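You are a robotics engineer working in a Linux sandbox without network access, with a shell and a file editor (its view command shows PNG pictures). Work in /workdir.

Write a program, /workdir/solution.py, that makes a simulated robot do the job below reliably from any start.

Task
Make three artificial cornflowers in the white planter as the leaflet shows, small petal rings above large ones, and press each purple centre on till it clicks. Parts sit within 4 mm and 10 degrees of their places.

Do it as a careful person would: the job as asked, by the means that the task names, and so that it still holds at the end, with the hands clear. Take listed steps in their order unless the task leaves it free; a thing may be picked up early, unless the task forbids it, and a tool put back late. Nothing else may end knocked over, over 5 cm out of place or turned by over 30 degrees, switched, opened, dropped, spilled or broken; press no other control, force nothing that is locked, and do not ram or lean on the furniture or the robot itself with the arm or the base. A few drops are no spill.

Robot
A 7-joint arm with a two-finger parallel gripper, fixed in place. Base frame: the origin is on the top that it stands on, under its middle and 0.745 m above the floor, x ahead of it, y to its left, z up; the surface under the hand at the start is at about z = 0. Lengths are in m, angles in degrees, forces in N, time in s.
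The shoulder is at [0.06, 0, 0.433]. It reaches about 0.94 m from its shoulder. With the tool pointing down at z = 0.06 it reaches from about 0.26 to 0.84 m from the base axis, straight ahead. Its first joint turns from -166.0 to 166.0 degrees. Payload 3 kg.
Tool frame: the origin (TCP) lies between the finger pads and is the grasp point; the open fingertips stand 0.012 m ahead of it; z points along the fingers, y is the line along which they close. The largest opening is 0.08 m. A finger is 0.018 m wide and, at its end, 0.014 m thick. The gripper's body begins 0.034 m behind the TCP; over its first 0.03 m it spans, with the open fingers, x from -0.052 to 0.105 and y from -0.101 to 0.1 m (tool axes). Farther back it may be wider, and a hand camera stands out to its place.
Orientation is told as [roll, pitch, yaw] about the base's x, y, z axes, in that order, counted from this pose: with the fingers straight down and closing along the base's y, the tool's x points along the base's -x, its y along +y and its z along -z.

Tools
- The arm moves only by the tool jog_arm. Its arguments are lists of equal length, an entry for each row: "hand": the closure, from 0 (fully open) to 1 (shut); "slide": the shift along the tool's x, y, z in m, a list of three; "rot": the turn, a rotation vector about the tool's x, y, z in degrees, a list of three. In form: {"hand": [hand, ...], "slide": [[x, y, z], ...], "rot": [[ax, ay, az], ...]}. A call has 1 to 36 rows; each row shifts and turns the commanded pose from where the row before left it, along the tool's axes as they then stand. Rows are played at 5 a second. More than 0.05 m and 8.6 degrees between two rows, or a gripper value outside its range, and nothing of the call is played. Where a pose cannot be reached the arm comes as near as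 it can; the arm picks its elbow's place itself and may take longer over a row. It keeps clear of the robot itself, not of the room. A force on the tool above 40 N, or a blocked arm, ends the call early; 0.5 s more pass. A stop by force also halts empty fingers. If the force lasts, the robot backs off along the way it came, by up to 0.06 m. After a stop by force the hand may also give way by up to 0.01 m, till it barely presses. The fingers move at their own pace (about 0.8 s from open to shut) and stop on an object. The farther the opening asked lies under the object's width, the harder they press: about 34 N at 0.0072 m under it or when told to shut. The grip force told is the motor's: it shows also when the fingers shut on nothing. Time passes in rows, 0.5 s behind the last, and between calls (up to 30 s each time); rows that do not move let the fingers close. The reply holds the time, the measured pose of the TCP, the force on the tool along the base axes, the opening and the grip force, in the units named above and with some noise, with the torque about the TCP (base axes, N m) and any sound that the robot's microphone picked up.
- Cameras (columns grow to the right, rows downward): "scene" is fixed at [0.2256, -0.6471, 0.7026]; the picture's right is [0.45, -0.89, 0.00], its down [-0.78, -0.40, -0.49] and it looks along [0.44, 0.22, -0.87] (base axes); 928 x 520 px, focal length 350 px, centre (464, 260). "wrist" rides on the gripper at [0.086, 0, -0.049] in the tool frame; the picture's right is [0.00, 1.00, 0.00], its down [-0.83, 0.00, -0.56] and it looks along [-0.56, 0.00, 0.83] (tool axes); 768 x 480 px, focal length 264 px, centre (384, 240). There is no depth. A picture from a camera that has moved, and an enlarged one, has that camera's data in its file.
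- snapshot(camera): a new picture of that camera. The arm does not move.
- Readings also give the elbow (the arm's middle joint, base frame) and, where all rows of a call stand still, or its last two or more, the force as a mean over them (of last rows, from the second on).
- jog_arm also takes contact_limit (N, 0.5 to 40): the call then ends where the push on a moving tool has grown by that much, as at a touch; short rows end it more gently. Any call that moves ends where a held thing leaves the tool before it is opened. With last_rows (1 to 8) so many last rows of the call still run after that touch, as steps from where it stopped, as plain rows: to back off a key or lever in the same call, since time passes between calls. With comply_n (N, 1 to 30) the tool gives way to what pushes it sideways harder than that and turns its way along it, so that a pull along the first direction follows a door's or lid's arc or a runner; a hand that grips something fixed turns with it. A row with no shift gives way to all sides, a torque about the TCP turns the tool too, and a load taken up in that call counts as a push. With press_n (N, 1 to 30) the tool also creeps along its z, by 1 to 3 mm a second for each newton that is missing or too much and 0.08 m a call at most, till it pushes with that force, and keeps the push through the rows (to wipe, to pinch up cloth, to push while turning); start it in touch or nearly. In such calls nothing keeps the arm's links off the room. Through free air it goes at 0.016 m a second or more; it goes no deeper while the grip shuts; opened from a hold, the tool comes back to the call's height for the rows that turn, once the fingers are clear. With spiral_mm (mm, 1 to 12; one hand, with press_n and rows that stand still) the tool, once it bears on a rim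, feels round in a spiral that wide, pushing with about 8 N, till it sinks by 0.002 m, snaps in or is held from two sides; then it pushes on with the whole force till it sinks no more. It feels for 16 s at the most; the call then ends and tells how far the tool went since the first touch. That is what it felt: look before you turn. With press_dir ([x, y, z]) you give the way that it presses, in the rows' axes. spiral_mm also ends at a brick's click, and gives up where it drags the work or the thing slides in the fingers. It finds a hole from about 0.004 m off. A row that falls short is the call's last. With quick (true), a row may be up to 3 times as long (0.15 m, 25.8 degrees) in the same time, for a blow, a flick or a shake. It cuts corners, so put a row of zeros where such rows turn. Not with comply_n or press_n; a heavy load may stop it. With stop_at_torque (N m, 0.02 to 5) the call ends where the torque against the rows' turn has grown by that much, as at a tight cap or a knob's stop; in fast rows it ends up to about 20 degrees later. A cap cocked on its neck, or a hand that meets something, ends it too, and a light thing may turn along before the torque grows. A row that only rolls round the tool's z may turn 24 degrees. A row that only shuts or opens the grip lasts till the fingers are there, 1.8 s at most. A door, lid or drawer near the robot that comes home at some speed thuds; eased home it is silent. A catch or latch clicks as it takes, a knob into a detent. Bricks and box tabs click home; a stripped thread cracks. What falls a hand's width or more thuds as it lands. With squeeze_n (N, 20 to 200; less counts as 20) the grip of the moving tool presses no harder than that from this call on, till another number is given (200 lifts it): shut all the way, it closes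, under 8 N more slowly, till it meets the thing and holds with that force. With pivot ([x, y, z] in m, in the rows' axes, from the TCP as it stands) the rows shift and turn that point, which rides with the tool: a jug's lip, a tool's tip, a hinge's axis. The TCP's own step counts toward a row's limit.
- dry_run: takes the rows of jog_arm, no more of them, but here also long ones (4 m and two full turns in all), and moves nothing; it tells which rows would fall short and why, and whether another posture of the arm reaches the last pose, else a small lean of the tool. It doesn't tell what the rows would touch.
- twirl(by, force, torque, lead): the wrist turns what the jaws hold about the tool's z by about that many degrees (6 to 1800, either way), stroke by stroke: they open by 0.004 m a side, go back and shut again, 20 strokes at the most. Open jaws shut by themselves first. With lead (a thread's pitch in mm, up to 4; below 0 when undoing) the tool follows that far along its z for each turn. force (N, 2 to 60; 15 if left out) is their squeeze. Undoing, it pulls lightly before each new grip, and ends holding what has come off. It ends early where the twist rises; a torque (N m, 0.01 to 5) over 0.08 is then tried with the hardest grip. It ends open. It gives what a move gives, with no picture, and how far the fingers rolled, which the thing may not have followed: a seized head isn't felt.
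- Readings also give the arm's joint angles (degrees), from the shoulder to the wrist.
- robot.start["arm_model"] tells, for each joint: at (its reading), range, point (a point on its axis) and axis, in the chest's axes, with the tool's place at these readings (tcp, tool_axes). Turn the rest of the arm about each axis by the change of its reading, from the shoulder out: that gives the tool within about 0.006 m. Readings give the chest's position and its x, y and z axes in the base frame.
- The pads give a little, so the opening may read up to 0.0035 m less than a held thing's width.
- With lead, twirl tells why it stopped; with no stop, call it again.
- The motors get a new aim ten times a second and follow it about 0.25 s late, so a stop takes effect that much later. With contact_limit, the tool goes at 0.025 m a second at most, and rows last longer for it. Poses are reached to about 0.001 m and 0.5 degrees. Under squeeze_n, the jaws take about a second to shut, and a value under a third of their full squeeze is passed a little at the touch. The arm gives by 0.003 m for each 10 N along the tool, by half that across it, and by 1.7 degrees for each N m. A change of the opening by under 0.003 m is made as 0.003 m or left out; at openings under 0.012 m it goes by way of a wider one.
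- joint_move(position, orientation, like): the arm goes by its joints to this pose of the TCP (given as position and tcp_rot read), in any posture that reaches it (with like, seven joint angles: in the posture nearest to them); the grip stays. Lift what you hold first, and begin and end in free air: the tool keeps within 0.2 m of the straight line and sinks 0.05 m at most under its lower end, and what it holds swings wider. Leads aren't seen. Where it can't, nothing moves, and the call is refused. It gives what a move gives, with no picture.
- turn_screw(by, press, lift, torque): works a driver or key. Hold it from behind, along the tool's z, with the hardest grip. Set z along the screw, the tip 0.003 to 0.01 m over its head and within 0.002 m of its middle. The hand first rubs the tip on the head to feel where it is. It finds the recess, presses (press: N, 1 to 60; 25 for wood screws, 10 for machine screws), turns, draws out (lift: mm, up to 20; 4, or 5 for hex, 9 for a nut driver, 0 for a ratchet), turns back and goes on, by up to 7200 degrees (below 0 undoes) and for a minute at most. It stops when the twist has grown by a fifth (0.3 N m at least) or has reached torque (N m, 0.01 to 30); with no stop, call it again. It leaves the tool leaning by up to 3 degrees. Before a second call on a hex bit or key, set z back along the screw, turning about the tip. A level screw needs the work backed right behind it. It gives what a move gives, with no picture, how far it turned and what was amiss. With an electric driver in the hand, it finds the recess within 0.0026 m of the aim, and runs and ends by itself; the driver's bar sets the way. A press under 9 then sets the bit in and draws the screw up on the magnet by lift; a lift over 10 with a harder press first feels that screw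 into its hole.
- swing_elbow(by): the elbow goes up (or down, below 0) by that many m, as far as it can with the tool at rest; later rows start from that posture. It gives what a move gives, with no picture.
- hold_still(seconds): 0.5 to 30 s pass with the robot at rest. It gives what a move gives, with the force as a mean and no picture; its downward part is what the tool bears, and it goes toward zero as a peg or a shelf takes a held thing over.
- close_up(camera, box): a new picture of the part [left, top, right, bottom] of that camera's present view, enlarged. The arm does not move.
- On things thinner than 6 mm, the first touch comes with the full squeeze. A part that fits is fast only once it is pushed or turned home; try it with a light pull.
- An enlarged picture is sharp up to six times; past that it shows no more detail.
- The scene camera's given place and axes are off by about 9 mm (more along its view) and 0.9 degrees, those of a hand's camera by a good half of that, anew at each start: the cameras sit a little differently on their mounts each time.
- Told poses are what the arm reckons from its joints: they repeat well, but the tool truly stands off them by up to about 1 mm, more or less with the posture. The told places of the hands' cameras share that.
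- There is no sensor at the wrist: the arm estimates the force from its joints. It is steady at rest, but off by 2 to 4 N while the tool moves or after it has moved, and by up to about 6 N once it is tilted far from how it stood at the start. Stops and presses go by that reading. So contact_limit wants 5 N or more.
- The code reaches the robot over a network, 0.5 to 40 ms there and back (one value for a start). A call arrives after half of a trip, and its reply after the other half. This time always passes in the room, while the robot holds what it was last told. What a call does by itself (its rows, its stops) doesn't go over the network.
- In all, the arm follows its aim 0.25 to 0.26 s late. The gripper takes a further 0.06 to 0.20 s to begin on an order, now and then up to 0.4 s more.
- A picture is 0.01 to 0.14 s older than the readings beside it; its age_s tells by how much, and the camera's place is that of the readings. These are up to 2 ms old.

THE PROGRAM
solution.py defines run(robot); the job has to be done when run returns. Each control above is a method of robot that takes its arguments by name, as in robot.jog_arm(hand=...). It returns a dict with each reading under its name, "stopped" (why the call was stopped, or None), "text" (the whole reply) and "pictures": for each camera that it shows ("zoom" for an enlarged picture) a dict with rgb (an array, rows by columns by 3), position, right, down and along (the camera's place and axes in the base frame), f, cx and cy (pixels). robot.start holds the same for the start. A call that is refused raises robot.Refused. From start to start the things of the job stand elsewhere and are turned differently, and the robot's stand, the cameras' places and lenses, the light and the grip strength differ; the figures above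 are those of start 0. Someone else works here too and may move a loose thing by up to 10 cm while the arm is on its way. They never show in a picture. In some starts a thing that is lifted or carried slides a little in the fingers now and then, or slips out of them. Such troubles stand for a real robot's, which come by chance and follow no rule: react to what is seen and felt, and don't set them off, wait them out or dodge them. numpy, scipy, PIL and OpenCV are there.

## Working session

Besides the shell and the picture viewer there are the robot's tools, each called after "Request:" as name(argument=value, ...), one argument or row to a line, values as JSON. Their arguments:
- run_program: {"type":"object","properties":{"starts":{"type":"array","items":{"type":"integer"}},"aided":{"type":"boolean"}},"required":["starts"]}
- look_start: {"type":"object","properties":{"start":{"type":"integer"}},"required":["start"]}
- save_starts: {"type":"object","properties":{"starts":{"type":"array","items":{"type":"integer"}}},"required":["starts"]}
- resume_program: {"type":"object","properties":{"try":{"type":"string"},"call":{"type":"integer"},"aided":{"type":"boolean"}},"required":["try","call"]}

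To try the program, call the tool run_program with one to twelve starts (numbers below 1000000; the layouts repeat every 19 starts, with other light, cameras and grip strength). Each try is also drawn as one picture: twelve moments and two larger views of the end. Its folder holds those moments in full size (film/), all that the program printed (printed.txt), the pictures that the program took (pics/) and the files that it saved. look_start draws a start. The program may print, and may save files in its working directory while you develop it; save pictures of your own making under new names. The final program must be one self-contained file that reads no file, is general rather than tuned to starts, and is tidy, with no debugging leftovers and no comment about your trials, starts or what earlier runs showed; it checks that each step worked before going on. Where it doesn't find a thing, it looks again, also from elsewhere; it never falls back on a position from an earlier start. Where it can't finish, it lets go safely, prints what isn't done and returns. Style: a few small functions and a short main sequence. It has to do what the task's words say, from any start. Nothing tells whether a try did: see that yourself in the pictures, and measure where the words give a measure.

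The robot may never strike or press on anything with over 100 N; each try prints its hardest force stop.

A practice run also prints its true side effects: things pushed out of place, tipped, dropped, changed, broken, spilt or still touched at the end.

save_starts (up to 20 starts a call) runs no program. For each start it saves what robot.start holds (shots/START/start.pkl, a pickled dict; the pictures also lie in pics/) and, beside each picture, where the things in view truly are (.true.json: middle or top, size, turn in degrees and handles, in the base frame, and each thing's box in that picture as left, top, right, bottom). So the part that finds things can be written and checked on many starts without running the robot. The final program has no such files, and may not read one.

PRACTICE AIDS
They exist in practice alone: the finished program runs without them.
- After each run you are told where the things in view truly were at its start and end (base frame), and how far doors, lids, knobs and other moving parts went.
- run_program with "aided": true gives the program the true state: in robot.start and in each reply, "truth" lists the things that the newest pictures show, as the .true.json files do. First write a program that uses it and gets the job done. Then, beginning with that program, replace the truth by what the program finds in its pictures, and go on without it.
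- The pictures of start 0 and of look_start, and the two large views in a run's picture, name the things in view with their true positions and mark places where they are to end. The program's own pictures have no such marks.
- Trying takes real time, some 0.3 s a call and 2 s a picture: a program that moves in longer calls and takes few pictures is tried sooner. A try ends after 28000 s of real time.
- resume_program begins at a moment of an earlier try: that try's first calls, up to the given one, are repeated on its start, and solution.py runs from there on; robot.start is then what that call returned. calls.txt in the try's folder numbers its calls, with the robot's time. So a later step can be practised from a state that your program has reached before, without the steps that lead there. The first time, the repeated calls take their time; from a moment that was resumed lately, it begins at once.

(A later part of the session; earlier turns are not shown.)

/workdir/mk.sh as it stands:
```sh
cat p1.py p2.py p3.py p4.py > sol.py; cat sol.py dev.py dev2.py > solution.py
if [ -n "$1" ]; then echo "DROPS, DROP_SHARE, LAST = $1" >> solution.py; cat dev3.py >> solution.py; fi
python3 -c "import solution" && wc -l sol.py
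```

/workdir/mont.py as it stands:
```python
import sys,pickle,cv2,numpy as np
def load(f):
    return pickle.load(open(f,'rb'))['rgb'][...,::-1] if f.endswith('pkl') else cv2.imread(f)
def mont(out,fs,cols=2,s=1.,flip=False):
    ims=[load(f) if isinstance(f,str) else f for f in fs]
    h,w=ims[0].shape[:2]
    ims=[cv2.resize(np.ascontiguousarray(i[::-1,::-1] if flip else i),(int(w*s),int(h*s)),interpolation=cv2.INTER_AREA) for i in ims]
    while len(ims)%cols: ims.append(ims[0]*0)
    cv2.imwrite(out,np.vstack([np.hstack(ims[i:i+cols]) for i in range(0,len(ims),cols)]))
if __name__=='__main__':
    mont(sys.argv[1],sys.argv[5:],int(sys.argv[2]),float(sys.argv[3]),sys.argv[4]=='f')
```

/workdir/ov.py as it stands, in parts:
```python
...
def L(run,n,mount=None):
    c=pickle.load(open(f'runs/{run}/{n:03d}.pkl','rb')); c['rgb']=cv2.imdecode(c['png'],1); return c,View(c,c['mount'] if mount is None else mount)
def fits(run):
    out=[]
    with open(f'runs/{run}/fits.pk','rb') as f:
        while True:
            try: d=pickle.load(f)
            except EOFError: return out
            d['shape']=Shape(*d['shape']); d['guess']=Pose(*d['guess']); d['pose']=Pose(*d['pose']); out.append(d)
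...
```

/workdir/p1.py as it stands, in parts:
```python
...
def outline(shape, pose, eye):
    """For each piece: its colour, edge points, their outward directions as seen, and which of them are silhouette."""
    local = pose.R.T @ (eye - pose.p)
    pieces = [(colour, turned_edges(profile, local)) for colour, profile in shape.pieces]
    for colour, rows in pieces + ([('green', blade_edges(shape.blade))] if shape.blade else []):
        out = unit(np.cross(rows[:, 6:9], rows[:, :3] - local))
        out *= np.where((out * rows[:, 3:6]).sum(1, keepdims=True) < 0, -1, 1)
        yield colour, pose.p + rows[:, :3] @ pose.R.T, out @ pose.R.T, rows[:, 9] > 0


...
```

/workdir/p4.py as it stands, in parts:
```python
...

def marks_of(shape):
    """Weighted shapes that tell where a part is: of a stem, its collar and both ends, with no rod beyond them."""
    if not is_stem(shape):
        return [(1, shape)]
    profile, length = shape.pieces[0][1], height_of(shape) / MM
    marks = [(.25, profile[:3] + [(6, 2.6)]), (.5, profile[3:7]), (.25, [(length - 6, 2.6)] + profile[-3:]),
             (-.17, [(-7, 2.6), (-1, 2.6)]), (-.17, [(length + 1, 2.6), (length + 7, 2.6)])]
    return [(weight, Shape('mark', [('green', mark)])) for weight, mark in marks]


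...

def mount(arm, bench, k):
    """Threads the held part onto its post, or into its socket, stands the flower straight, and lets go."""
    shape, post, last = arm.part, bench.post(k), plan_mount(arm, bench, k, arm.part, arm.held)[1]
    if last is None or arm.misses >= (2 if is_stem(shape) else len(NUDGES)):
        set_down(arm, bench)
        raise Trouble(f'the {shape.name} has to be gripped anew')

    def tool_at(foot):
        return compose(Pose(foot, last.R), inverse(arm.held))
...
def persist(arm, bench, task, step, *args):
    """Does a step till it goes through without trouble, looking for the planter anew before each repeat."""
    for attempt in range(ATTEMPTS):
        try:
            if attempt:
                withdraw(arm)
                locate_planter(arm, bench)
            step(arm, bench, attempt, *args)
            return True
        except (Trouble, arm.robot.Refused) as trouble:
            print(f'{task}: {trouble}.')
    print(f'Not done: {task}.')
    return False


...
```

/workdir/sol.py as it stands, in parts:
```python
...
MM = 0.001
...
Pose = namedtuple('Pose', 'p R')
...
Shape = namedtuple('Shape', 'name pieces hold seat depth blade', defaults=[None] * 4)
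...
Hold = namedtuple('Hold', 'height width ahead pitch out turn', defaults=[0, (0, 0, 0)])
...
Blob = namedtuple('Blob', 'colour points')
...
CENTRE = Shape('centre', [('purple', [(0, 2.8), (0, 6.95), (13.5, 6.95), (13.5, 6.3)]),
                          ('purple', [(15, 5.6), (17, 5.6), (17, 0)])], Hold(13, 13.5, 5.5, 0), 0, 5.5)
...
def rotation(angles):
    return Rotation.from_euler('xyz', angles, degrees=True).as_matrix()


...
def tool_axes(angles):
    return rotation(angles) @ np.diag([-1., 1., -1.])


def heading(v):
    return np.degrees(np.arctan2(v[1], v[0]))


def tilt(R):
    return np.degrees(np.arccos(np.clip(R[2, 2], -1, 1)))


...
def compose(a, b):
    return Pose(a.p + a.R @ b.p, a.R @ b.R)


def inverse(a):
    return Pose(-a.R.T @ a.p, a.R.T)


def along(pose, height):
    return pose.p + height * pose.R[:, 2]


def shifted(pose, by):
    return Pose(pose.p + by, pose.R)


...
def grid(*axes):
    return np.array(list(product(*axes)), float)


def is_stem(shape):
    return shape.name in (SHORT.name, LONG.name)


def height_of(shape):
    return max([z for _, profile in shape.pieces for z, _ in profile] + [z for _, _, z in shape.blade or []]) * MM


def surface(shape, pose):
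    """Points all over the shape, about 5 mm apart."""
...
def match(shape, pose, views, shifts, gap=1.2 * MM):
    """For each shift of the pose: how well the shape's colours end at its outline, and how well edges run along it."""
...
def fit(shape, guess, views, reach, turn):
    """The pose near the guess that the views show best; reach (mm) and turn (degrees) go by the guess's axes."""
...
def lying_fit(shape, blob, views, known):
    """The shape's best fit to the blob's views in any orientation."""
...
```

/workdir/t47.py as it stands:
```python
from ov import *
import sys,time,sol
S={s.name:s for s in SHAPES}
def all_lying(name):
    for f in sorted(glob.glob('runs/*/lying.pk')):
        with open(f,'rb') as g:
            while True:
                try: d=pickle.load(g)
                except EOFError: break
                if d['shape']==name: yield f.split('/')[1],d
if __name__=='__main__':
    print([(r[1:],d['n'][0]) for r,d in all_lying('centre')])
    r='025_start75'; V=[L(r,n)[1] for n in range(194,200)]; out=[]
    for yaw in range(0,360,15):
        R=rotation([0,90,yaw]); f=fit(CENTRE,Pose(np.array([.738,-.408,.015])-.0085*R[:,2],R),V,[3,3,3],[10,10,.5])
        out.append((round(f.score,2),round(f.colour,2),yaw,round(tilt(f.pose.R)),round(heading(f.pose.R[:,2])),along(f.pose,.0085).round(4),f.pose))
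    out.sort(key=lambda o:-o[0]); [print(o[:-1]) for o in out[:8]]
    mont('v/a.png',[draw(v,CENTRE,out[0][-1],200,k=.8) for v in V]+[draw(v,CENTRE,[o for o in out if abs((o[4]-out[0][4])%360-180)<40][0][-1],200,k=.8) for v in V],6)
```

View /workdir/v/a.png

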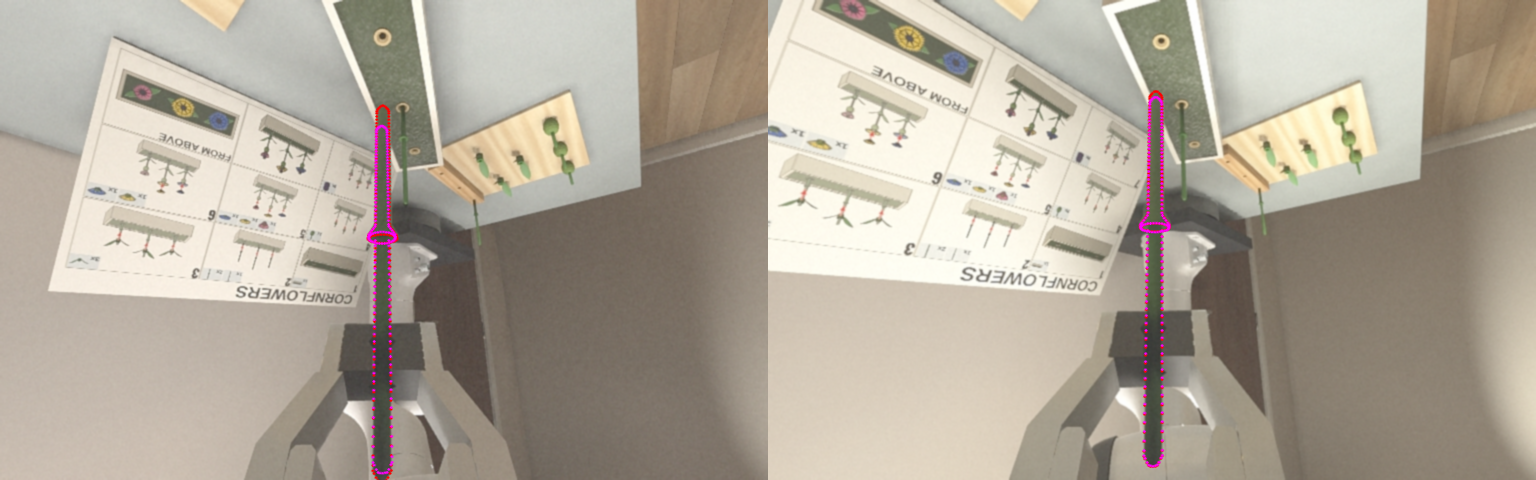

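```bash
cd /workdir && python3 - <<'E'
s=open('p4.py').read()
old=s[s.index("def marks_of"):s.index("def mount(")]
new='''def marks_met(shape, pose, view, shifts=np.zeros((1, 3))):
    """For each shift, how well the view shows the part; of a stem, its collar and both ends with no rod beyond."""
    marks = [(1, shape)]
    if is_stem(shape):
        profile, length = shape.pieces[0][1], height_of(shape) / MM
        marks = [(.25, profile[:3] + [(6, 2.6)]), (.5, profile[3:7]), (.25, [(length - 6, 2.6)] + profile[-3:]),
                 (-.17, [(-7, 2.6), (-1, 2.6)]), (-.17, [(length + 1, 2.6), (length + 7, 2.6)])]
        marks = [(weight, Shape('mark', [('green', mark)])) for weight, mark in marks]
    return sum(weight * sum(match(mark, pose, [view], shifts, .8 * MM)) for weight, mark in marks)


def play_of(shape):
    """The slides (mm) and swings (degrees) that a part can make in the fingers without falling out."""
    if is_stem(shape):
        return grid([0], [0], np.arange(-36, 25, .5)), np.arange(-14, 14.1, .4)
    if shape.name == CENTRE.name:
        return grid([0], [0], np.arange(-4.5, 2, 1.5)), np.arange(-4, 5, 4)
    return grid(np.arange(-6, 7, 1.5), [0], np.arange(-15, 13, 1.5)), np.arange(-40, 41, 4)


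def moved_in_hand(shape, tool, guess, view, free):
    """The pose that the view shows best if the part has slid in the fingers and, if it hangs free, swung."""
    (slides, swings), held, found = play_of(shape), compose(inverse(tool), guess), []
    for swing in swings if free else [0]:
        pose = compose(Pose(tool.p, tool.R @ rotation([0, swing, 0])), held)
        shifts = slides * MM @ pose.R.T
        score = marks_met(shape, pose, view, shifts)
        score -= .1 * abs(swing) / swings.max() + 2 * np.linalg.norm(shifts, axis=1)
        found.append((score.max(), shifted(pose, shifts[score.argmax()])))
    return max(found, key=lambda f: f[0])[1]


def check_hold(arm, free=True):
    """Measures where the part sits in the fingers now."""
    arm.wait()
    shape, guess = arm.part, compose(arm.pose, arm.held)
    view = arm.look(surface(shape, guess), .018)
    room = [1.6, 1.2, 1.6], [5, 8, .5] if shape.hold.width > 20 else [8, 8, 8] if shape.hold.out else [2, 4, .5]
    stayed = fit(shape, guess, [view], *room)
    moved = fit(shape, moved_in_hand(shape, arm.pose, stayed.pose, view, free), [view], *room)
    gain = marks_met(shape, moved.pose, view)[0] - marks_met(shape, stayed.pose, view)[0] + moved.score - stayed.score
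    found = moved if gain > (0 if is_stem(shape) else .15) else stayed
    if found.score > .3:
        arm.held = compose(inverse(arm.pose), found.pose)


'''
open('p4.py','w').write(s.replace(old,new))
E
bash mk.sh
cat > t48.py <<'E'
# hold check on saved pictures: lists every case where the searched pose differs from the unmoved one
from ov import *
import sys,time,sol
class A:
    def wait(s): pass
    def look(s,*a): return s.v
for r in sys.argv[1:]:
    r=r.split('/')[-1]
    F=[d for d in fits(r) if len(d['n'])==1 and d['shape'].hold is not None]; out=[]; last=0; prev=None
    for a,b in zip(F[::2],F[1::2]):
        n=a['n'][0]; free=n!=last+1; last=n
        c,v=L(r,n); arm=A(); arm.v=v; arm.pose=Pose(np.array(c['p']),tool_axes(c['e'])); arm.part=a['shape']._replace(hold=Hold(*a['shape'].hold)); arm.held=compose(inverse(arm.pose),a['guess'])
        sc=[]; f0=sol.fit
        def f1(*x): y=f0(*x); sc.append(y); return y
        sol.fit=f1; check_hold(arm,free); sol.fit=f0
        s,m=sc; new=compose(arm.pose,arm.held); took=np.allclose(new.p,m.pose.p)
        d=s.pose.R.T@(m.pose.p-s.pose.p)*1000; ang=np.degrees(np.arccos(min(1,m.pose.R[:,2]@s.pose.R[:,2])))
        g=marks_met(arm.part,m.pose,v)[0]-marks_met(arm.part,s.pose,v)[0]
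        if (np.linalg.norm(d)>1.2 or ang>3) and g+m.score-s.score>-.05: out.append(f"{'*' if took else ''}{arm.part.name[:7]}#{n}{'' if free else 'i'} {d.round(0).astype(int).tolist()} {ang:.0f}d {s.score:.2f}>{m.score:.2f} g{g:+.2f}")
    print(r[9:],'; '.join(out),flush=True)
E
export OMP_NUM_THREADS=1 OPENBLAS_NUM_THREADS=1; (python3 t48.py runs/024_* > a.txt 2>&1 &) ; python3 t48.py runs/025_* > b.txt 2>&1; sleep 5; cat a.txt b.txt
```

```text
1356 sol.py
55 leaf pa#69i [1, 0, -1] 0d 0.41>0.40 g+0.02; leaf pa#78i [1, 0, -1] 0d 0.45>0.44 g+0.01; cup#89 [1, 0, -1] 1d 0.56>0.56 g+0.03; cup#92 [1, 0, -1] 1d 0.55>0.54 g+0.02; cup#93i [2, 0, -3] 1d 0.50>0.47 g+0.06; cup#98 [1, 0, -1] 1d 0.56>0.57 g+0.05; cup#101 [2, 0, -3] 2d 0.56>0.54 g+0.04; cup#102i [1, 0, -1] 1d 0.53>0.54 g+0.04; cup#107 [1, 0, -1] 1d 0.61>0.63 g+0.02; cup#110 [1, 0, -1] 1d 0.58>0.58 g+0.02; cup#111i [1, 0, -1] 1d 0.57>0.58 g+0.03; *large b#116 [5, 0, -3] 2d 0.57>0.61 g+0.13; large b#119 [6, 0, -4] 2d 0.54>0.52 g+0.13; large b#120i [6, 0, -4] 2d 0.47>0.47 g+0.13; *large y#125 [6, 0, -4] 2d 0.55>0.56 g+0.24; *large y#128 [6, 0, -4] 2d 0.57>0.56 g+0.21; large y#129i [6, 0, -4] 1d 0.46>0.42 g+0.12; pink bu#134 [1, 0, -1] 1d 0.68>0.68 g+0.02; pink bu#137 [1, 0, -1] 1d 0.70>0.71 g+0.03; small b#146 [6, 0, -4] 2d 0.56>0.53 g+0.09; small y#156i [3, 0, -1] 1d 0.62>0.61 g+0.03
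56 
57 leaf pa#68 [2, 0, -2] 0d 0.50>0.52 g+0.03; leaf pa#69i [2, 0, -2] 0d 0.43>0.47 g+0.05; cup#98 [1, 0, -1] 1d 0.65>0.63 g+0.02; cup#110 [1, 0, -1] 1d 0.66>0.65 g+0.03; *large b#116 [7, 0, -4] 4d 0.58>0.58 g+0.21; *large b#119 [5, 0, -3] 2d 0.59>0.59 g+0.16; large b#120i [5, 0, -3] 1d 0.52>0.48 g+0.10; *large y#125 [7, 0, -4] 4d 0.54>0.56 g+0.25; *large y#128 [5, 0, -3] 2d 0.54>0.56 g+0.22; *large y#129i [5, 0, -3] 1d 0.47>0.49 g+0.17; small b#143 [5, 0, -3] 2d 0.63>0.59 g+0.02; small y#152 [3, 0, -1] 1d 0.64>0.64 g+0.01; small y#155 [3, 0, -1] 1d 0.66>0.65 g+0.03; small y#156i [3, 0, -1] 1d 0.59>0.58 g+0.05
58 leaf pa#56 [1, 0, -1] 0d 0.50>0.52 g+0.05; leaf pa#59 [2, 0, -1] 0d 0.47>0.48 g+0.06; leaf pa#60i [1, 0, -1] 0d 0.41>0.44 g+0.07; leaf pa#69i [2, 0, -2] 1d 0.49>0.49 g+0.07; cup#93i [1, 0, -1] 1d 0.63>0.61 g+0.01; cup#110 [1, 0, -1] 1d 0.64>0.64 g+0.03; cup#111i [1, 0, -1] 1d 0.59>0.61 g+0.05; *large b#116 [5, 0, -3] 2d 0.59>0.61 g+0.19; *large b#119 [5, 0, -3] 2d 0.59>0.61 g+0.20; *large b#120i [5, 0, -3] 1d 0.50>0.51 g+0.15; *large y#125 [5, 0, -3] 2d 0.53>0.58 g+0.17; *large y#128 [5, 0, -3] 2d 0.52>0.54 g+0.15; *large y#129i [5, 0, -3] 1d 0.46>0.49 g+0.18; small b#143 [4, 0, -3] 3d 0.61>0.58 g+0.03; small b#146 [4, 0, -3] 3d 0.64>0.61 g+0.07
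59 *short s#38 [-1, 0, 0] 1d 0.72>0.70 g+0.02; cup#92 [2, 0, -3] 2d 0.53>0.50 g+0.07; cup#93i [2, 0, -3] 1d 0.46>0.45 g+0.06; cup#98 [1, 0, -1] 1d 0.50>0.49 g+0.02; cup#101 [1, 0, -1] 1d 0.53>0.53 g+0.05; cup#102i [1, 0, -1] 1d 0.50>0.50 g+0.04; cup#110 [2, 0, -3] 2d 0.48>0.44 g+0.02; cup#111i [1, 0, -1] 1d 0.45>0.48 g+0.05; large b#116 [5, 0, -3] 2d 0.51>0.51 g+0.14; *large b#119 [5, 0, -3] 2d 0.52>0.54 g+0.16; *large y#125 [6, 0, -4] 2d 0.48>0.47 g+0.21; large y#128 [6, 0, -4] 3d 0.49>0.46 g+0.17; large y#129i [6, 0, -4] 1d 0.38>0.34 g+0.07; pink bu#137 [1, 0, -1] 0d 0.65>0.66 g+0.02; small b#143 [5, 0, -3] 2d 0.52>0.48 g+0.05; small b#146 [5, 0, -3] 2d 0.54>0.48 g+0.07; small y#152 [3, 0, -1] 1d 0.64>0.63 g+0.04; small y#155 [3, 0, -1] 1d 0.66>0.66 g+0.03; small y#156i [3, 0, -1] 1d 0.58>0.58 g+0.05
60 leaf pa#56 [2, 0, -1] 0d 0.46>0.47 g+0.04; leaf pa#59 [4, 0, -3] 1d 0.45>0.43 g+0.02; leaf pa#60i [2, 0, -1] 0d 0.44>0.46 g+0.05; leaf pa#65 [2, 0, -1] 0d 0.50>0.51 g+0.02; leaf pa#69i [2, 0, -2] 0d 0.43>0.44 g+0.03; leaf pa#74 [2, 0, -1] 1d 0.46>0.48 g+0.01; leaf pa#77 [2, 0, -1] 1d 0.48>0.48 g+0.01; leaf pa#78i [2, 0, -1] 1d 0.42>0.44 g+0.04; cup#89 [1, 0, -1] 1d 0.57>0.56 g+0.02; cup#92 [1, 0, -1] 1d 0.61>0.60 g+0.00; cup#98 [1, 0, -1] 1d 0.55>0.57 g+0.01; cup#101 [1, 0, -1] 1d 0.60>0.60 g-0.01; cup#110 [1, 0, -1] 1d 0.64>0.63 g-0.01; cup#111i [1, 0, -1] 1d 0.61>0.64 g+0.01; *large b#116 [6, 0, -4] 2d 0.60>0.58 g+0.19; large b#119 [6, 0, -4] 2d 0.62>0.59 g+0.04; large b#120i [6, 0, -5] 0d 0.53>0.49 g+0.05; *large y#125 [6, 0, -4] 2d 0.61>0.61 g+0.17; *large y#128 [6, 0, -4] 2d 0.58>0.58 g+0.20; large y#129i [6, 0, -4] 2d 0.49>0.47 g+0.11; pink bu#134 [1, 0, -1] 2d 0.60>0.62 g+0.03; pink bu#137 [1, 0, -1] 2d 0.61>0.63 g+0.08; small b#146 [3, 0, -1] 1d 0.75>0.70 g+0.04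; small b#147i [3, 0, -1] 1d 0.65>0.59 g+0.02; small y#152 [3, 0, -1] 1d 0.64>0.68 g+0.03; small y#155 [3, 0, -1] 1d 0.63>0.66 g+0.05; small y#156i [3, 0, -1] 0d 0.60>0.61 g+0.08; centre#174i [-1, 0, -1] 1d 0.31>0.31 g+0.03
61 *short s#41 [1, 0, 0] 1d 0.69>0.69 g+0.05; *short s#47 [1, 0, -1] 0d 0.69>0.69 g+0.13; leaf pa#56 [2, 0, -1] 0d 0.51>0.51 g+0.05; leaf pa#60i [1, 0, -1] 1d 0.43>0.46 g+0.06; leaf pa#68 [1, 0, -1] 1d 0.47>0.50 g+0.05; leaf pa#78i [1, 0, -1] 1d 0.42>0.43 g+0.03; cup#98 [1, 0, -1] 1d 0.59>0.63 g+0.07; cup#102i [1, 0, -1] 1d 0.58>0.57 g+0.02; cup#110 [1, 0, -1] 1d 0.65>0.66 g+0.04; cup#111i [1, 0, -1] 1d 0.61>0.62 g+0.04; *large b#116 [5, 0, -3] 2d 0.55>0.60 g+0.17; *large b#119 [5, 0, -3] 2d 0.58>0.60 g+0.13; large b#120i [5, 0, -3] 2d 0.49>0.49 g+0.11; *large y#125 [7, 0, -4] 4d 0.56>0.60 g+0.31; *large y#128 [7, 0, -4] 4d 0.57>0.60 g+0.26; *large y#129i [5, 0, -3] 1d 0.49>0.51 g+0.17; pink bu#137 [1, 0, -1] 2d 0.63>0.64 g+0.04; small b#146 [3, 0, -1] 1d 0.68>0.68 g+0.05; small b#147i [3, 0, -1] 1d 0.60>0.58 g+0.04; small y#155 [3, 0, -1] 1d 0.69>0.67 g+0.01
62 *short s#42i [-1, 0, -1] 1d 0.42>0.43 g+0.05; *short s#50 [1, 0, -1] 1d 0.69>0.70 g+0.15; *short s#51i [0, 0, -2] 0d 0.42>0.43 g+0.09; *leaf pa#65 [2, 0, -1] 0d 0.48>0.53 g+0.11; leaf pa#69i [4, 0, -3] 1d 0.39>0.38 g+0.02; *leaf pa#101 [1, 0, -1] 0d 0.47>0.53 g+0.14; *leaf pa#102i [2, 0, -1] 0d 0.46>0.50 g+0.13; cup#113 [1, 0, -1] 1d 0.59>0.60 g+0.04; large b#140 [5, 0, -3] 2d 0.61>0.61 g+0.12; large b#143 [5, 0, -3] 1d 0.57>0.57 g+0.14; large b#144i [3, 0, -2] 1d 0.48>0.50 g+0.11; *large y#149 [7, 0, -4] 3d 0.60>0.60 g+0.20; *large y#152 [7, 0, -4] 3d 0.62>0.60 g+0.20; large y#153i [5, 0, -3] 1d 0.49>0.47 g+0.14; small b#167 [3, 0, -1] 1d 0.73>0.70 g+0.01; small b#170 [3, 0, -1] 1d 0.72>0.72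 g+0.05; small b#171i [3, 0, -1] 1d 0.57>0.56 g+0.08; *small y#180i [3, 0, -1] 1d 0.55>0.59 g+0.11
63 *short s#47 [0, 0, -10] 0d 0.53>0.75 g+1.10; leaf pa#56 [1, 0, -1] 0d 0.50>0.52 g+0.06; leaf pa#59 [2, 0, -2] 0d 0.51>0.55 g+0.04; *leaf pa#60i [2, 0, -1] 0d 0.45>0.50 g+0.11; cup#92 [1, 0, -1] 1d 0.70>0.70 g+0.03; cup#93i [1, 0, -1] 1d 0.66>0.66 g+0.03; cup#122 [1, 0, -1] 1d 0.67>0.67 g+0.03; cup#125 [1, 0, -1] 1d 0.61>0.62 g+0.06; cup#126i [1, 0, -1] 1d 0.60>0.62 g+0.08; cup#134 [1, 0, -1] 1d 0.67>0.66 g+0.02; *large b#140 [5, 0, -3] 2d 0.59>0.61 g+0.15; large b#143 [5, 0, -3] 2d 0.59>0.60 g+0.12; large b#144i [5, 0, -3] 2d 0.52>0.50 g+0.05; *large y#149 [7, 0, -4] 3d 0.52>0.60 g+0.35; *large y#152 [9, 0, -5] 7d 0.52>0.59 g+0.36; large y#153i [5, 0, -3] 2d 0.47>0.48 g+0.14; small b#167 [3, 0, -1] 1d 0.76>0.77 g+0.06; small b#170 [3, 0, -1] 1d 0.76>0.77 g+0.05; small b#171i [3, 0, -1] 1d 0.63>0.64 g+0.03; small y#179 [3, 0, -1] 1d 0.71>0.70 g+0.03; small y#180i [3, 0, -1] 1d 0.59>0.57 g+0.02; centre#207i [0, 0, 1] 0d 0.59>0.57 g-0.02
64 cup#89 [1, 0, -1] 1d 0.56>0.57 g+0.03; cup#92 [1, 0, -1] 1d 0.54>0.54 g+0.03; cup#93i [1, 0, -1] 1d 0.49>0.50 g+0.04; cup#98 [1, 0, -1] 1d 0.54>0.55 g+0.01; cup#101 [1, 0, -1] 1d 0.57>0.56 g+0.02; cup#102i [1, 0, -1] 1d 0.54>0.54 g+0.02; cup#107 [4, 0, -4] 1d 0.59>0.53 g+0.03; cup#110 [2, 0, -3] 1d 0.57>0.57 g+0.06; cup#111i [2, 0, -3] 2d 0.54>0.52 g+0.07; large b#116 [6, 0, -4] 2d 0.54>0.55 g+0.15; large b#119 [6, 0, -4] 2d 0.57>0.54 g+0.11; large b#120i [6, 0, -4] 2d 0.49>0.42 g+0.08; *large y#125 [8, 0, -5] 4d 0.51>0.54 g+0.29; *large y#128 [8, 0, -5] 4d 0.52>0.54 g+0.17; large y#129i [6, 0, -4] 1d 0.39>0.38 g+0.10; pink bu#134 [1, 0, -1] 1d 0.65>0.65 g+0.02; pink bu#137 [1, 0, -1] 1d 0.66>0.64 g+0.02; small y#152 [5, 0, -3] 2d 0.66>0.65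 g+0.06
65 *long st#32 [1, 0, 0] 1d 0.73>0.73 g+0.10; leaf pa#68 [1, 0, -1] 0d 0.50>0.49 g+0.02; leaf pa#69i [2, 0, -2] 0d 0.43>0.41 g+0.03; leaf pa#74 [4, 0, -3] 3d 0.47>0.45 g+0.06; leaf pa#77 [1, 0, -1] 0d 0.50>0.49 g+0.05; leaf pa#78i [2, 0, -1] 0d 0.44>0.48 g+0.07; cup#89 [1, 0, -1] 1d 0.58>0.58 g+0.06; cup#93i [1, 0, -1] 1d 0.57>0.59 g+0.04; cup#98 [1, 0, -1] 1d 0.62>0.63 g+0.02; cup#102i [1, 0, -1] 1d 0.59>0.57 g+0.01; cup#107 [1, 0, -1] 1d 0.67>0.66 g+0.02; cup#110 [1, 0, -1] 1d 0.67>0.66 g+0.02; cup#111i [1, 0, -1] 1d 0.63>0.63 g+0.03; large b#116 [3, 0, -1] 1d 0.65>0.67 g+0.06; large b#119 [3, 0, -1] 1d 0.64>0.66 g+0.06; large b#120i [3, 0, -1] 1d 0.58>0.56 g+0.01; large y#125 [3, 0, -1] 1d 0.68>0.70 g+0.02; large y#128 [3, 0, -1] 1d 0.69>0.68 g+0.02; large y#129i [3, 0, -1] 1d 0.62>0.62 g+0.01; pink bu#137 [1, 0, -1] 1d 0.65>0.66 g+0.02; small b#143 [3, 0, -1] 1d 0.72>0.73 g+0.01; small b#146 [3, 0, -1] 1d 0.72>0.76 g+0.03; small b#147i [3, 0, -1] 1d 0.58>0.58 g+0.04
66 leaf pa#56 [2, 0, -1] 0d 0.48>0.52 g+0.07; leaf pa#59 [2, 0, -1] 1d 0.47>0.51 g+0.09; leaf pa#60i [2, 0, -1] 0d 0.44>0.49 g+0.05; leaf pa#77 [2, 0, -1] 0d 0.53>0.56 g+0.07; leaf pa#78i [2, 0, -1] 0d 0.45>0.49 g+0.04; cup#92 [1, 0, -1] 1d 0.63>0.63 g+0.00; cup#98 [1, 0, -1] 1d 0.62>0.63 g+0.03; cup#101 [1, 0, -1] 1d 0.61>0.61 g+0.03; cup#102i [1, 0, -1] 1d 0.59>0.58 g+0.03; cup#110 [1, 0, -1] 0d 0.67>0.67 g+0.04; *large b#116 [5, 0, -3] 2d 0.55>0.58 g+0.19; large b#119 [5, 0, -3] 2d 0.56>0.57 g+0.14; large b#120i [5, 0, -3] 1d 0.50>0.49 g+0.08; *large y#125 [5, 0, -3] 2d 0.58>0.59 g+0.19; *large y#128 [5, 0, -3] 2d 0.59>0.60 g+0.17; *large y#129i [5, 0, -3] 2d 0.48>0.51 g+0.16; pink bu#134 [1, 0, -1] 2d 0.64>0.65 g+0.04; pink bu#137 [1, 0, -1] 2d 0.65>0.66 g+0.04; small b#143 [3, 0, -1] 1d 0.69>0.70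 g+0.04; small b#146 [3, 0, -1] 1d 0.69>0.71 g+0.04; small b#147i [3, 0, -1] 1d 0.58>0.59 g+0.06; small y#152 [3, 0, -1] 1d 0.68>0.67 g+0.01; small y#155 [3, 0, -1] 1d 0.70>0.69 g+0.02; centre#183i [0, 0, 1] 0d 0.61>0.61 g+0.01
67 leaf pa#56 [2, 0, -2] 1d 0.44>0.45 g+0.05; cup#89 [1, 0, -1] 1d 0.58>0.59 g+0.04; cup#92 [1, 0, -1] 1d 0.59>0.60 g+0.03; cup#122 [2, 0, -2] 1d 0.52>0.51 g+0.05; cup#125 [2, 0, -2] 1d 0.53>0.51 g+0.03; cup#126i [1, 0, -1] 1d 0.55>0.55 g+0.02; cup#131 [2, 0, -2] 1d 0.56>0.57 g+0.03; cup#134 [2, 0, -2] 1d 0.52>0.51 g+0.02; cup#135i [2, 0, -2] 1d 0.49>0.50 g+0.05; *large b#140 [5, 0, -3] 2d 0.54>0.56 g+0.23; *large b#143 [5, 0, -3] 2d 0.53>0.57 g+0.22; large b#144i [5, 0, -3] 1d 0.50>0.47 g+0.10; large y#149 [7, 0, -4] 3d 0.55>0.55 g+0.15; *large y#152 [7, 0, -4] 4d 0.54>0.54 g+0.16; *large y#153i [5, 0, -3] 1d 0.40>0.43 g+0.20; pink bu#161 [2, 0, -1] 1d 0.63>0.63 g+0.02; small b#167 [3, 0, -1] 1d 0.65>0.61 g+0.01; small b#170 [3, 0, -1] 1d 0.67>0.66 g+0.02; *small y#206 [2, 0, -1] 10d 0.75>0.84 g+0.19; *small y#209 [2, 0, -3] 6d 0.77>0.84 g+0.21; centre#233 [1, 0, -2] 3d 0.51>0.56 g+0.04
68 *short s#51i [1, 0, -1] 1d 0.48>0.47 g+0.03; cup#98 [1, 0, -1] 1d 0.58>0.61 g+0.06; cup#111i [1, 0, -1] 1d 0.66>0.65 g+0.01; large b#116 [5, 0, -3] 2d 0.54>0.54 g+0.11; *large b#119 [5, 0, -3] 2d 0.52>0.53 g+0.15; large b#120i [5, 0, -3] 2d 0.50>0.50 g+0.08; *large y#125 [5, 0, -3] 2d 0.54>0.55 g+0.19; *large y#128 [5, 0, -3] 2d 0.53>0.54 g+0.19; *large y#129i [4, 0, -3] 1d 0.40>0.43 g+0.17; small b#146 [3, 0, -1] 1d 0.71>0.74 g+0.03; small b#147i [3, 0, -1] 1d 0.55>0.58 g+0.04; small y#155 [3, 0, -1] 1d 0.67>0.63 g+0.00; small y#156i [3, 0, -1] 1d 0.60>0.60 g+0.07
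69 *leaf pa#59 [3, 0, -3] 0d 0.37>0.52 g+0.29; leaf pa#60i [2, 0, -1] 0d 0.47>0.47 g+0.02; leaf pa#65 [2, 0, -2] 0d 0.50>0.50 g+0.02; leaf pa#68 [2, 0, -1] 0d 0.49>0.48 g+0.04; leaf pa#69i [2, 0, -2] 0d 0.42>0.46 g+0.09; cup#89 [1, 0, -1] 1d 0.64>0.65 g+0.03; cup#93i [1, 0, -1] 1d 0.65>0.65 g+0.03; cup#98 [1, 0, -1] 1d 0.65>0.64 g+0.01; cup#102i [1, 0, -1] 1d 0.57>0.55 g+0.01; *large b#116 [7, 0, -4] 4d 0.61>0.62 g+0.20; *large b#119 [7, 0, -4] 4d 0.55>0.60 g+0.23; *large b#120i [5, 0, -3] 2d 0.50>0.53 g+0.13; *large y#125 [7, 0, -4] 3d 0.55>0.61 g+0.25; *large y#128 [7, 0, -4] 3d 0.57>0.60 g+0.19; *large y#129i [6, 0, -3] 1d 0.47>0.48 g+0.15; *small b#143 [0, 0, 0] 5d 0.56>0.70 g+0.20; small b#146 [5, 0, -3] 2d 0.67>0.60 g+0.06; small y#152 [3, 0, -1] 1d 0.70>0.68 g-0.01; small y#155 [3, 0, -1] 1d 0.69>0.65 g+0.00; centre#174i [0, 0, 2] 0d 0.35>0.36 g+0.06
70 leaf pa#60i [2, 0, -2] 0d 0.42>0.42 g+0.06; leaf pa#68 [1, 0, -1] 0d 0.45>0.45 g+0.01; leaf pa#69i [1, 0, -1] 0d 0.38>0.38 g+0.05; cup#89 [1, 0, -1] 1d 0.55>0.54 g+0.03; cup#92 [1, 0, -1] 1d 0.58>0.55 g+0.00; cup#93i [1, 0, -1] 1d 0.58>0.57 g+0.01; cup#98 [1, 0, -1] 1d 0.55>0.56 g+0.03; cup#101 [1, 0, -1] 1d 0.58>0.58 g+0.03; cup#102i [1, 0, -1] 1d 0.53>0.54 g+0.03; cup#110 [1, 0, -1] 1d 0.59>0.61 g+0.07; cup#111i [1, 0, -1] 1d 0.58>0.58 g+0.03; *large b#116 [6, 0, -4] 3d 0.58>0.58 g+0.19; *large b#119 [6, 0, -4] 3d 0.57>0.56 g+0.19; large b#120i [6, 0, -4] 2d 0.49>0.46 g+0.05; *large y#125 [6, 0, -4] 2d 0.57>0.57 g+0.28; *large y#128 [6, 0, -4] 3d 0.59>0.59 g+0.18; large y#129i [6, 0, -4] 2d 0.49>0.45 g+0.15; pink bu#134 [1, 0, -1] 1d 0.63>0.65 g+0.02; pink bu#137 [1, 0, -1] 1d 0.66>0.66 g+0.00; small b#146 [3, 0, -1] 1d 0.71>0.68 g+0.04; small y#152 [3, 0, -1] 1d 0.66>0.64 g+0.01; small y#155 [3, 0, -1] 1d 0.68>0.66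 g+0.03; small y#156i [3, 0, -1] 1d 0.62>0.58 g+0.05
71 *short s#47 [4, 0, -14] 2d 0.47>0.75 g+1.22; *short s#50 [6, 0, 0] 3d 0.69>0.72 g+0.27; *short s#54 [7, 0, -1] 4d 0.69>0.72 g+0.27; *short s#57 [7, 0, -1] 4d 0.71>0.71 g+0.29; *short s#61 [9, 0, -1] 5d 0.70>0.73 g+0.47; *short s#64 [9, 0, -1] 5d 0.72>0.72 g+0.26; *short s#68 [11, 0, -1] 5d 0.71>0.73 g+0.40; *short s#71 [12, 0, -1] 6d 0.73>0.73 g+0.39; *short s#75 [12, 0, -1] 6d 0.70>0.73 g+0.40; *short s#78 [11, 0, -1] 6d 0.71>0.71 g+0.35; *short s#82 [15, 0, -1] 7d 0.67>0.71 g+0.54; *short s#85 [14, 0, -1] 7d 0.70>0.71 g+0.34; *short s#89 [15, 0, -1] 8d 0.67>0.71 g+0.56; *short s#92 [14, 0, -1] 7d 0.70>0.70 g+0.37; *short s#96 [17, 0, -1] 8d 0.67>0.72 g+0.48; *short s#99 [18, 0, -2] 9d 0.68>0.70 g+0.24
72 leaf pa#81 [5, 0, -3] 1d 0.46>0.48 g+0.05; leaf pa#84 [1, 0, -1] 0d 0.48>0.48 g+0.03; leaf pa#85i [2, 0, -1] 0d 0.42>0.44 g+0.02; cup#99 [1, 0, -1] 1d 0.59>0.59 g+0.02; cup#114 [1, 0, -1] 1d 0.66>0.68 g+0.04; cup#117 [1, 0, -1] 1d 0.64>0.66 g+0.04; cup#118i [1, 0, -1] 1d 0.61>0.63 g+0.02; large b#123 [5, 0, -3] 2d 0.58>0.59 g+0.14; *large b#126 [6, 0, -4] 3d 0.58>0.57 g+0.16; large b#127i [6, 0, -4] 2d 0.52>0.47 g+0.09; large y#132 [6, 0, -4] 2d 0.61>0.58 g+0.15; large y#135 [6, 0, -4] 2d 0.60>0.58 g+0.14; large y#136i [6, 0, -3] 1d 0.52>0.49 g+0.11; pink bu#141 [1, 0, -1] 2d 0.63>0.66 g+0.06; pink bu#144 [1, 0, -2] 2d 0.64>0.63 g+0.06; small b#150 [4, 0, -3] 3d 0.61>0.57 g+0.07
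74 *short s#50 [2, 0, -2] 1d 0.68>0.70 g+0.14; leaf pa#60i [4, 0, -3] 0d 0.44>0.45 g+0.09; *cup#89 [0, 0, -15] 3d 0.18>0.66 g+1.05; cup#98 [1, 0, -1] 1d 0.64>0.63 g+0.03; cup#101 [1, 0, -1] 1d 0.64>0.63 g+0.03; cup#107 [3, 0, -3] 4d 0.68>0.63 g+0.04; cup#110 [3, 0, -3] 4d 0.65>0.60 g+0.06; cup#111i [3, 0, -3] 2d 0.61>0.59 g+0.10; large b#116 [7, 0, -4] 4d 0.59>0.58 g+0.12; large b#119 [7, 0, -4] 3d 0.58>0.58 g+0.15; large b#120i [3, 0, -2] 1d 0.49>0.50 g+0.04; *large y#125 [7, 0, -4] 3d 0.53>0.53 g+0.19; large y#128 [6, 0, -3] 3d 0.58>0.58 g+0.12; large y#129i [6, 0, -3] 1d 0.44>0.43 g+0.15
75 long st#29 [2, 0, -1] 0d 0.64>0.62 g+0.02; *short s#51i [0, 0, -1] 0d 0.46>0.44 g+0.16; cup#98 [1, 0, -1] 1d 0.59>0.59 g+0.02; cup#102i [1, 0, -1] 1d 0.57>0.55 g+0.03; *large b#116 [5, 0, -3] 2d 0.58>0.58 g+0.16; large b#119 [5, 0, -3] 2d 0.58>0.56 g+0.12; large b#120i [5, 0, -3] 1d 0.49>0.47 g+0.03; *large y#125 [7, 0, -4] 4d 0.54>0.56 g+0.23; *large y#128 [7, 0, -4] 4d 0.54>0.54 g+0.24; *large y#129i [5, 0, -3] 2d 0.42>0.47 g+0.19; pink bu#137 [1, 0, -1] 2d 0.65>0.62 g+0.03; small b#143 [3, 0, -1] 1d 0.70>0.69 g+0.01; small b#146 [3, 0, -1] 1d 0.66>0.69 g+0.06; small b#147i [3, 0, -1] 1d 0.60>0.59 g+0.03; *centre#204 [0, 0, -3] 0d 0.34>0.44 g+0.20
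76 leaf pa#56 [1, 0, -1] 0d 0.48>0.44 g+0.01; leaf pa#60i [2, 0, -1] 0d 0.43>0.41 g+0.03; leaf pa#78i [1, 0, -1] 0d 0.42>0.42 g+0.04; *cup#161 [-2, 0, -3] 1d 0.40>0.48 g+0.18; *cup#164 [-38, 0, 7] 37d 0.34>0.35 g+0.18; cup#165i [-3, 0, -7] 0d 0.31>0.35 g+0.09; cup#235 [-1, 0, -1] 1d 0.65>0.65 g+0.04; cup#236i [-1, 0, -1] 1d 0.62>0.61 g+0.01; *large b#241 [5, 0, -3] 2d 0.60>0.63 g+0.17; *large b#244 [5, 0, -3] 2d 0.60>0.61 g+0.16; large b#245i [5, 0, -3] 2d 0.49>0.49 g+0.08; *large y#250 [5, 0, -3] 2d 0.56>0.60 g+0.22; *large y#253 [5, 0, -3] 2d 0.57>0.59 g+0.21; large y#254i [5, 0, -3] 1d 0.48>0.48 g+0.13; pink bu#259 [1, 0, -1] 1d 0.65>0.66 g+0.04; pink bu#262 [1, 0, -1] 1d 0.67>0.68 g+0.03; small b#268 [2, 0, -1] 2d 0.66>0.66 g+0.02; small b#271 [4, 0, -3] 3d 0.66>0.60 g+0.06; small y#280 [3, 0, -1] 1d 0.65>0.67 g+0.04; small y#281i [3, 0, -1] 1d 0.61>0.61 g+0.02
77 *long st#29 [23, 1, -22] 8d 0.39>0.58 g+0.61; *long st#32 [42, 1, -12] 15d 0.45>0.70 g+0.33; *long st#33i [-1, 0, -4] 0d 0.40>0.38 g+0.03; *long st#36 [28, -1, -3] 10d 0.40>0.54 g+0.58; *long st#39 [24, 0, -5] 9d 0.45>0.63 g+0.37; *long st#40i [-1, 0, -4] 1d 0.39>0.38 g+0.10; *long st#43 [32, -1, -1] 11d 0.36>0.55 g+0.75; *long st#46 [29, 0, -7] 10d 0.43>0.62 g+0.31; *long st#47i [1, 0, -10] 0d 0.40>0.39 g+0.10; *long st#50 [29, 0, -7] 11d 0.43>0.60 g+0.29; *long st#53 [30, 0, -7] 11d 0.45>0.61 g+0.30; *long st#57 [38, 1, -7] 14d 0.42>0.58 g+0.42; *long st#60 [39, 0, -7] 14d 0.42>0.61 g+0.34; *long st#61i [-1, 0, -12] 0d 0.40>0.38 g+0.16; *long st#64 [36, 0, -7] 13d 0.40>0.56 g+0.38; *long st#67 [34, 0, -8] 13d 0.40>0.63 g+0.53; *long st#71 [35, 0, -7] 13d 0.40>0.57 g+0.33; *long st#74 [41, 0, -9] 15d 0.46>0.68 g+0.55; *long st#78 [30, 0, -7] 11d 0.40>0.55 g+0.43; *long st#81 [27, 0, -6] 10d 0.45>0.59 g+0.34
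78 short s#51i [0, 0, -2] 0d 0.47>0.42 g+0.03; cup#93i [1, 0, -1] 1d 0.47>0.48 g+0.02; cup#98 [1, 0, -2] 0d 0.48>0.51 g-0.02; cup#107 [1, 0, -1] 1d 0.62>0.60 g+0.02; cup#110 [1, 0, -1] 1d 0.59>0.57 g+0.01; cup#111i [1, 0, -1] 1d 0.55>0.54 g+0.03; large b#116 [5, 0, -3] 2d 0.56>0.53 g+0.07; large b#119 [5, 0, -3] 2d 0.57>0.56 g+0.05; large y#125 [5, 0, -3] 2d 0.57>0.54 g+0.05; large y#128 [5, 0, -3] 2d 0.55>0.56 g+0.13; large y#129i [5, 0, -3] 2d 0.44>0.46 g+0.10; pink bu#137 [1, 0, -1] 1d 0.68>0.71 g+0.06; small b#143 [4, 0, -3] 4d 0.53>0.53 g+0.09; small b#146 [4, 0, -3] 3d 0.58>0.54 g+0.04; centre#182 [0, 0, -2] 2d 0.56>0.57 g+0.02
```

```bash
cd /workdir && python3 - <<'E'
s=open('p4.py').read()
old=s[s.index("    gain = marks_met(shape, moved.pose"):s.index("    if found.score > .3:\n        arm.held")]
new='''    if is_stem(shape):
        margin = .2 + marks_met(shape, stayed.pose, view)[0] - marks_met(shape, moved.pose, view)[0]
    else:
        margin = .06 + 5 * np.linalg.norm(moved.pose.p - stayed.pose.p)
    found = moved if moved.score > stayed.score + margin else stayed
'''
open('p4.py','w').write(s.replace(old,new))
s=open('t48.py').read()
s=s.replace("if (np.linalg.norm(d)>1.2 or ang>3) and g+m.score-s.score>-.05:","if (np.linalg.norm(d)>1.2 or ang>3) and took and len(out)<4:")
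open('t48.py','w').write(s)
E
bash mk.sh; export OMP_NUM_THREADS=1 OPENBLAS_NUM_THREADS=1; (python3 t48.py runs/024_* > a.txt 2>&1 &) ; python3 t48.py runs/025_* > b.txt 2>&1; sleep 5; cat a.txt b.txt | awk 'NF>1'
```

```text
1359 sol.py
63 *short s#47 [0, 0, -10] 0d 0.53>0.75 g+1.10
67 *small y#206 [2, 0, -1] 10d 0.75>0.84 g+0.19
69 *leaf pa#59 [3, 0, -3] 0d 0.37>0.52 g+0.29; *small b#143 [0, 0, 0] 5d 0.56>0.70 g+0.20
71 *short s#47 [4, 0, -14] 2d 0.47>0.75 g+1.22; *short s#50 [6, 0, 0] 3d 0.69>0.72 g+0.27; *short s#54 [7, 0, -1] 4d 0.69>0.72 g+0.27; *short s#57 [7, 0, -1] 4d 0.71>0.71 g+0.29
74 *cup#89 [0, 0, -15] 3d 0.18>0.66 g+1.05
75 *centre#204 [0, 0, -3] 0d 0.34>0.44 g+0.20
77 *long st#29 [23, 1, -22] 8d 0.39>0.58 g+0.61; *long st#32 [42, 1, -12] 15d 0.45>0.70 g+0.33; *long st#36 [28, -1, -3] 10d 0.40>0.54 g+0.58; *long st#39 [24, 0, -5] 9d 0.45>0.63 g+0.37
```

```bash
cd /workdir && cat > t51.py <<'E'
from ov import *
from t47 import all_lying
import time
for r,d in all_lying('centre'):
    if not r.startswith('02'): continue
    V=[L(r,n)[1] for n in d['n']]; t=time.time()
    f=lying_fit(CENTRE,Blob(*d['blob']),V,[])
    print(r,d['n'][0],len(V),along(f.pose,.0085).round(4),round(tilt(f.pose.R)),round(heading(f.pose.R[:,2])),round(f.score,2),f'{time.time()-t:.0f}s',flush=True)
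E
python3 t51.py
```

```text
Traceback (most recent call last):
  File "/workdir/t51.py", line 7, in <module>
    f=lying_fit(CENTRE,Blob(*d['blob']),V,[])
  File "/workdir/sol.py", line 730, in lying_fit
    tries = [scored(pose) for pose in swarm(shape, blob, views, known, rng)]
             ~~~~~~^^^^^^
  File "/workdir/sol.py", line 728, in scored
    score = sum(match(shape, pose, views, shifts, 1.6 * MM))
                ~~~~~^^^^^^^^^^^^^^^^^^^^^^^^^^^^^^^^^^^^^^
  File "/workdir/sol.py", line 259, in match
    colours.append((view.sample(mask, moved - gap * out) - view.sample(mask, moved + gap * out))[:, outer])
                    ~~~~~~~~~~~^^^^^^^^^^^^^^^^^^^^^^^^^
  File "/workdir/sol.py", line 185, in sample
    return cv2.remap(image, uv[..., 0], uv[..., 1], cv2.INTER_LINEAR, borderMode=cv2.BORDER_REPLICATE)
           ~~~~~~~~~^^^^^^^^^^^^^^^^^^^^^^^^^^^^^^^^^^^^^^^^^^^^^^^^^^^^^^^^^^^^^^^^^^^^^^^^^^^^^^^^^^
cv2.error: OpenCV(4.12.0) /io/opencv/modules/imgproc/src/imgwarp.cpp:1703: error: (-215:Assertion failed) !_map1.empty() in function 'remap'
```

```bash
cd /workdir && python3 - <<'E'
s=open('p1.py').read()
old="""        yield colour, pose.p + rows[:, :3] @ pose.R.T, out @ pose.R.T, rows[:, 9] > 0
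"""
new="""        if len(rows):
            yield colour, pose.p + rows[:, :3] @ pose.R.T, out @ pose.R.T, rows[:, 9] > 0
"""
assert old in s; open('p1.py','w').write(s.replace(old,new))
s=open('p4.py').read()
old="except (Trouble, arm.robot.Refused) as trouble:"
assert old in s; open('p4.py','w').write(s.replace(old,"except (Trouble, arm.robot.Refused, ValueError, cv2.error) as trouble:"))
E
bash mk.sh; python3 t51.py
```

```text
1360 sol.py
025_start75 194 6 [ 0.7383 -0.4082  0.0166] 137 -177 0.46 13s
025_start75 233 3 [ 0.7633 -0.4583  0.0124] 179 -21 0.6 7s
025_start76 286 6 [ 0.6291 -0.4367  0.0162] 0 38 0.59 13s
```

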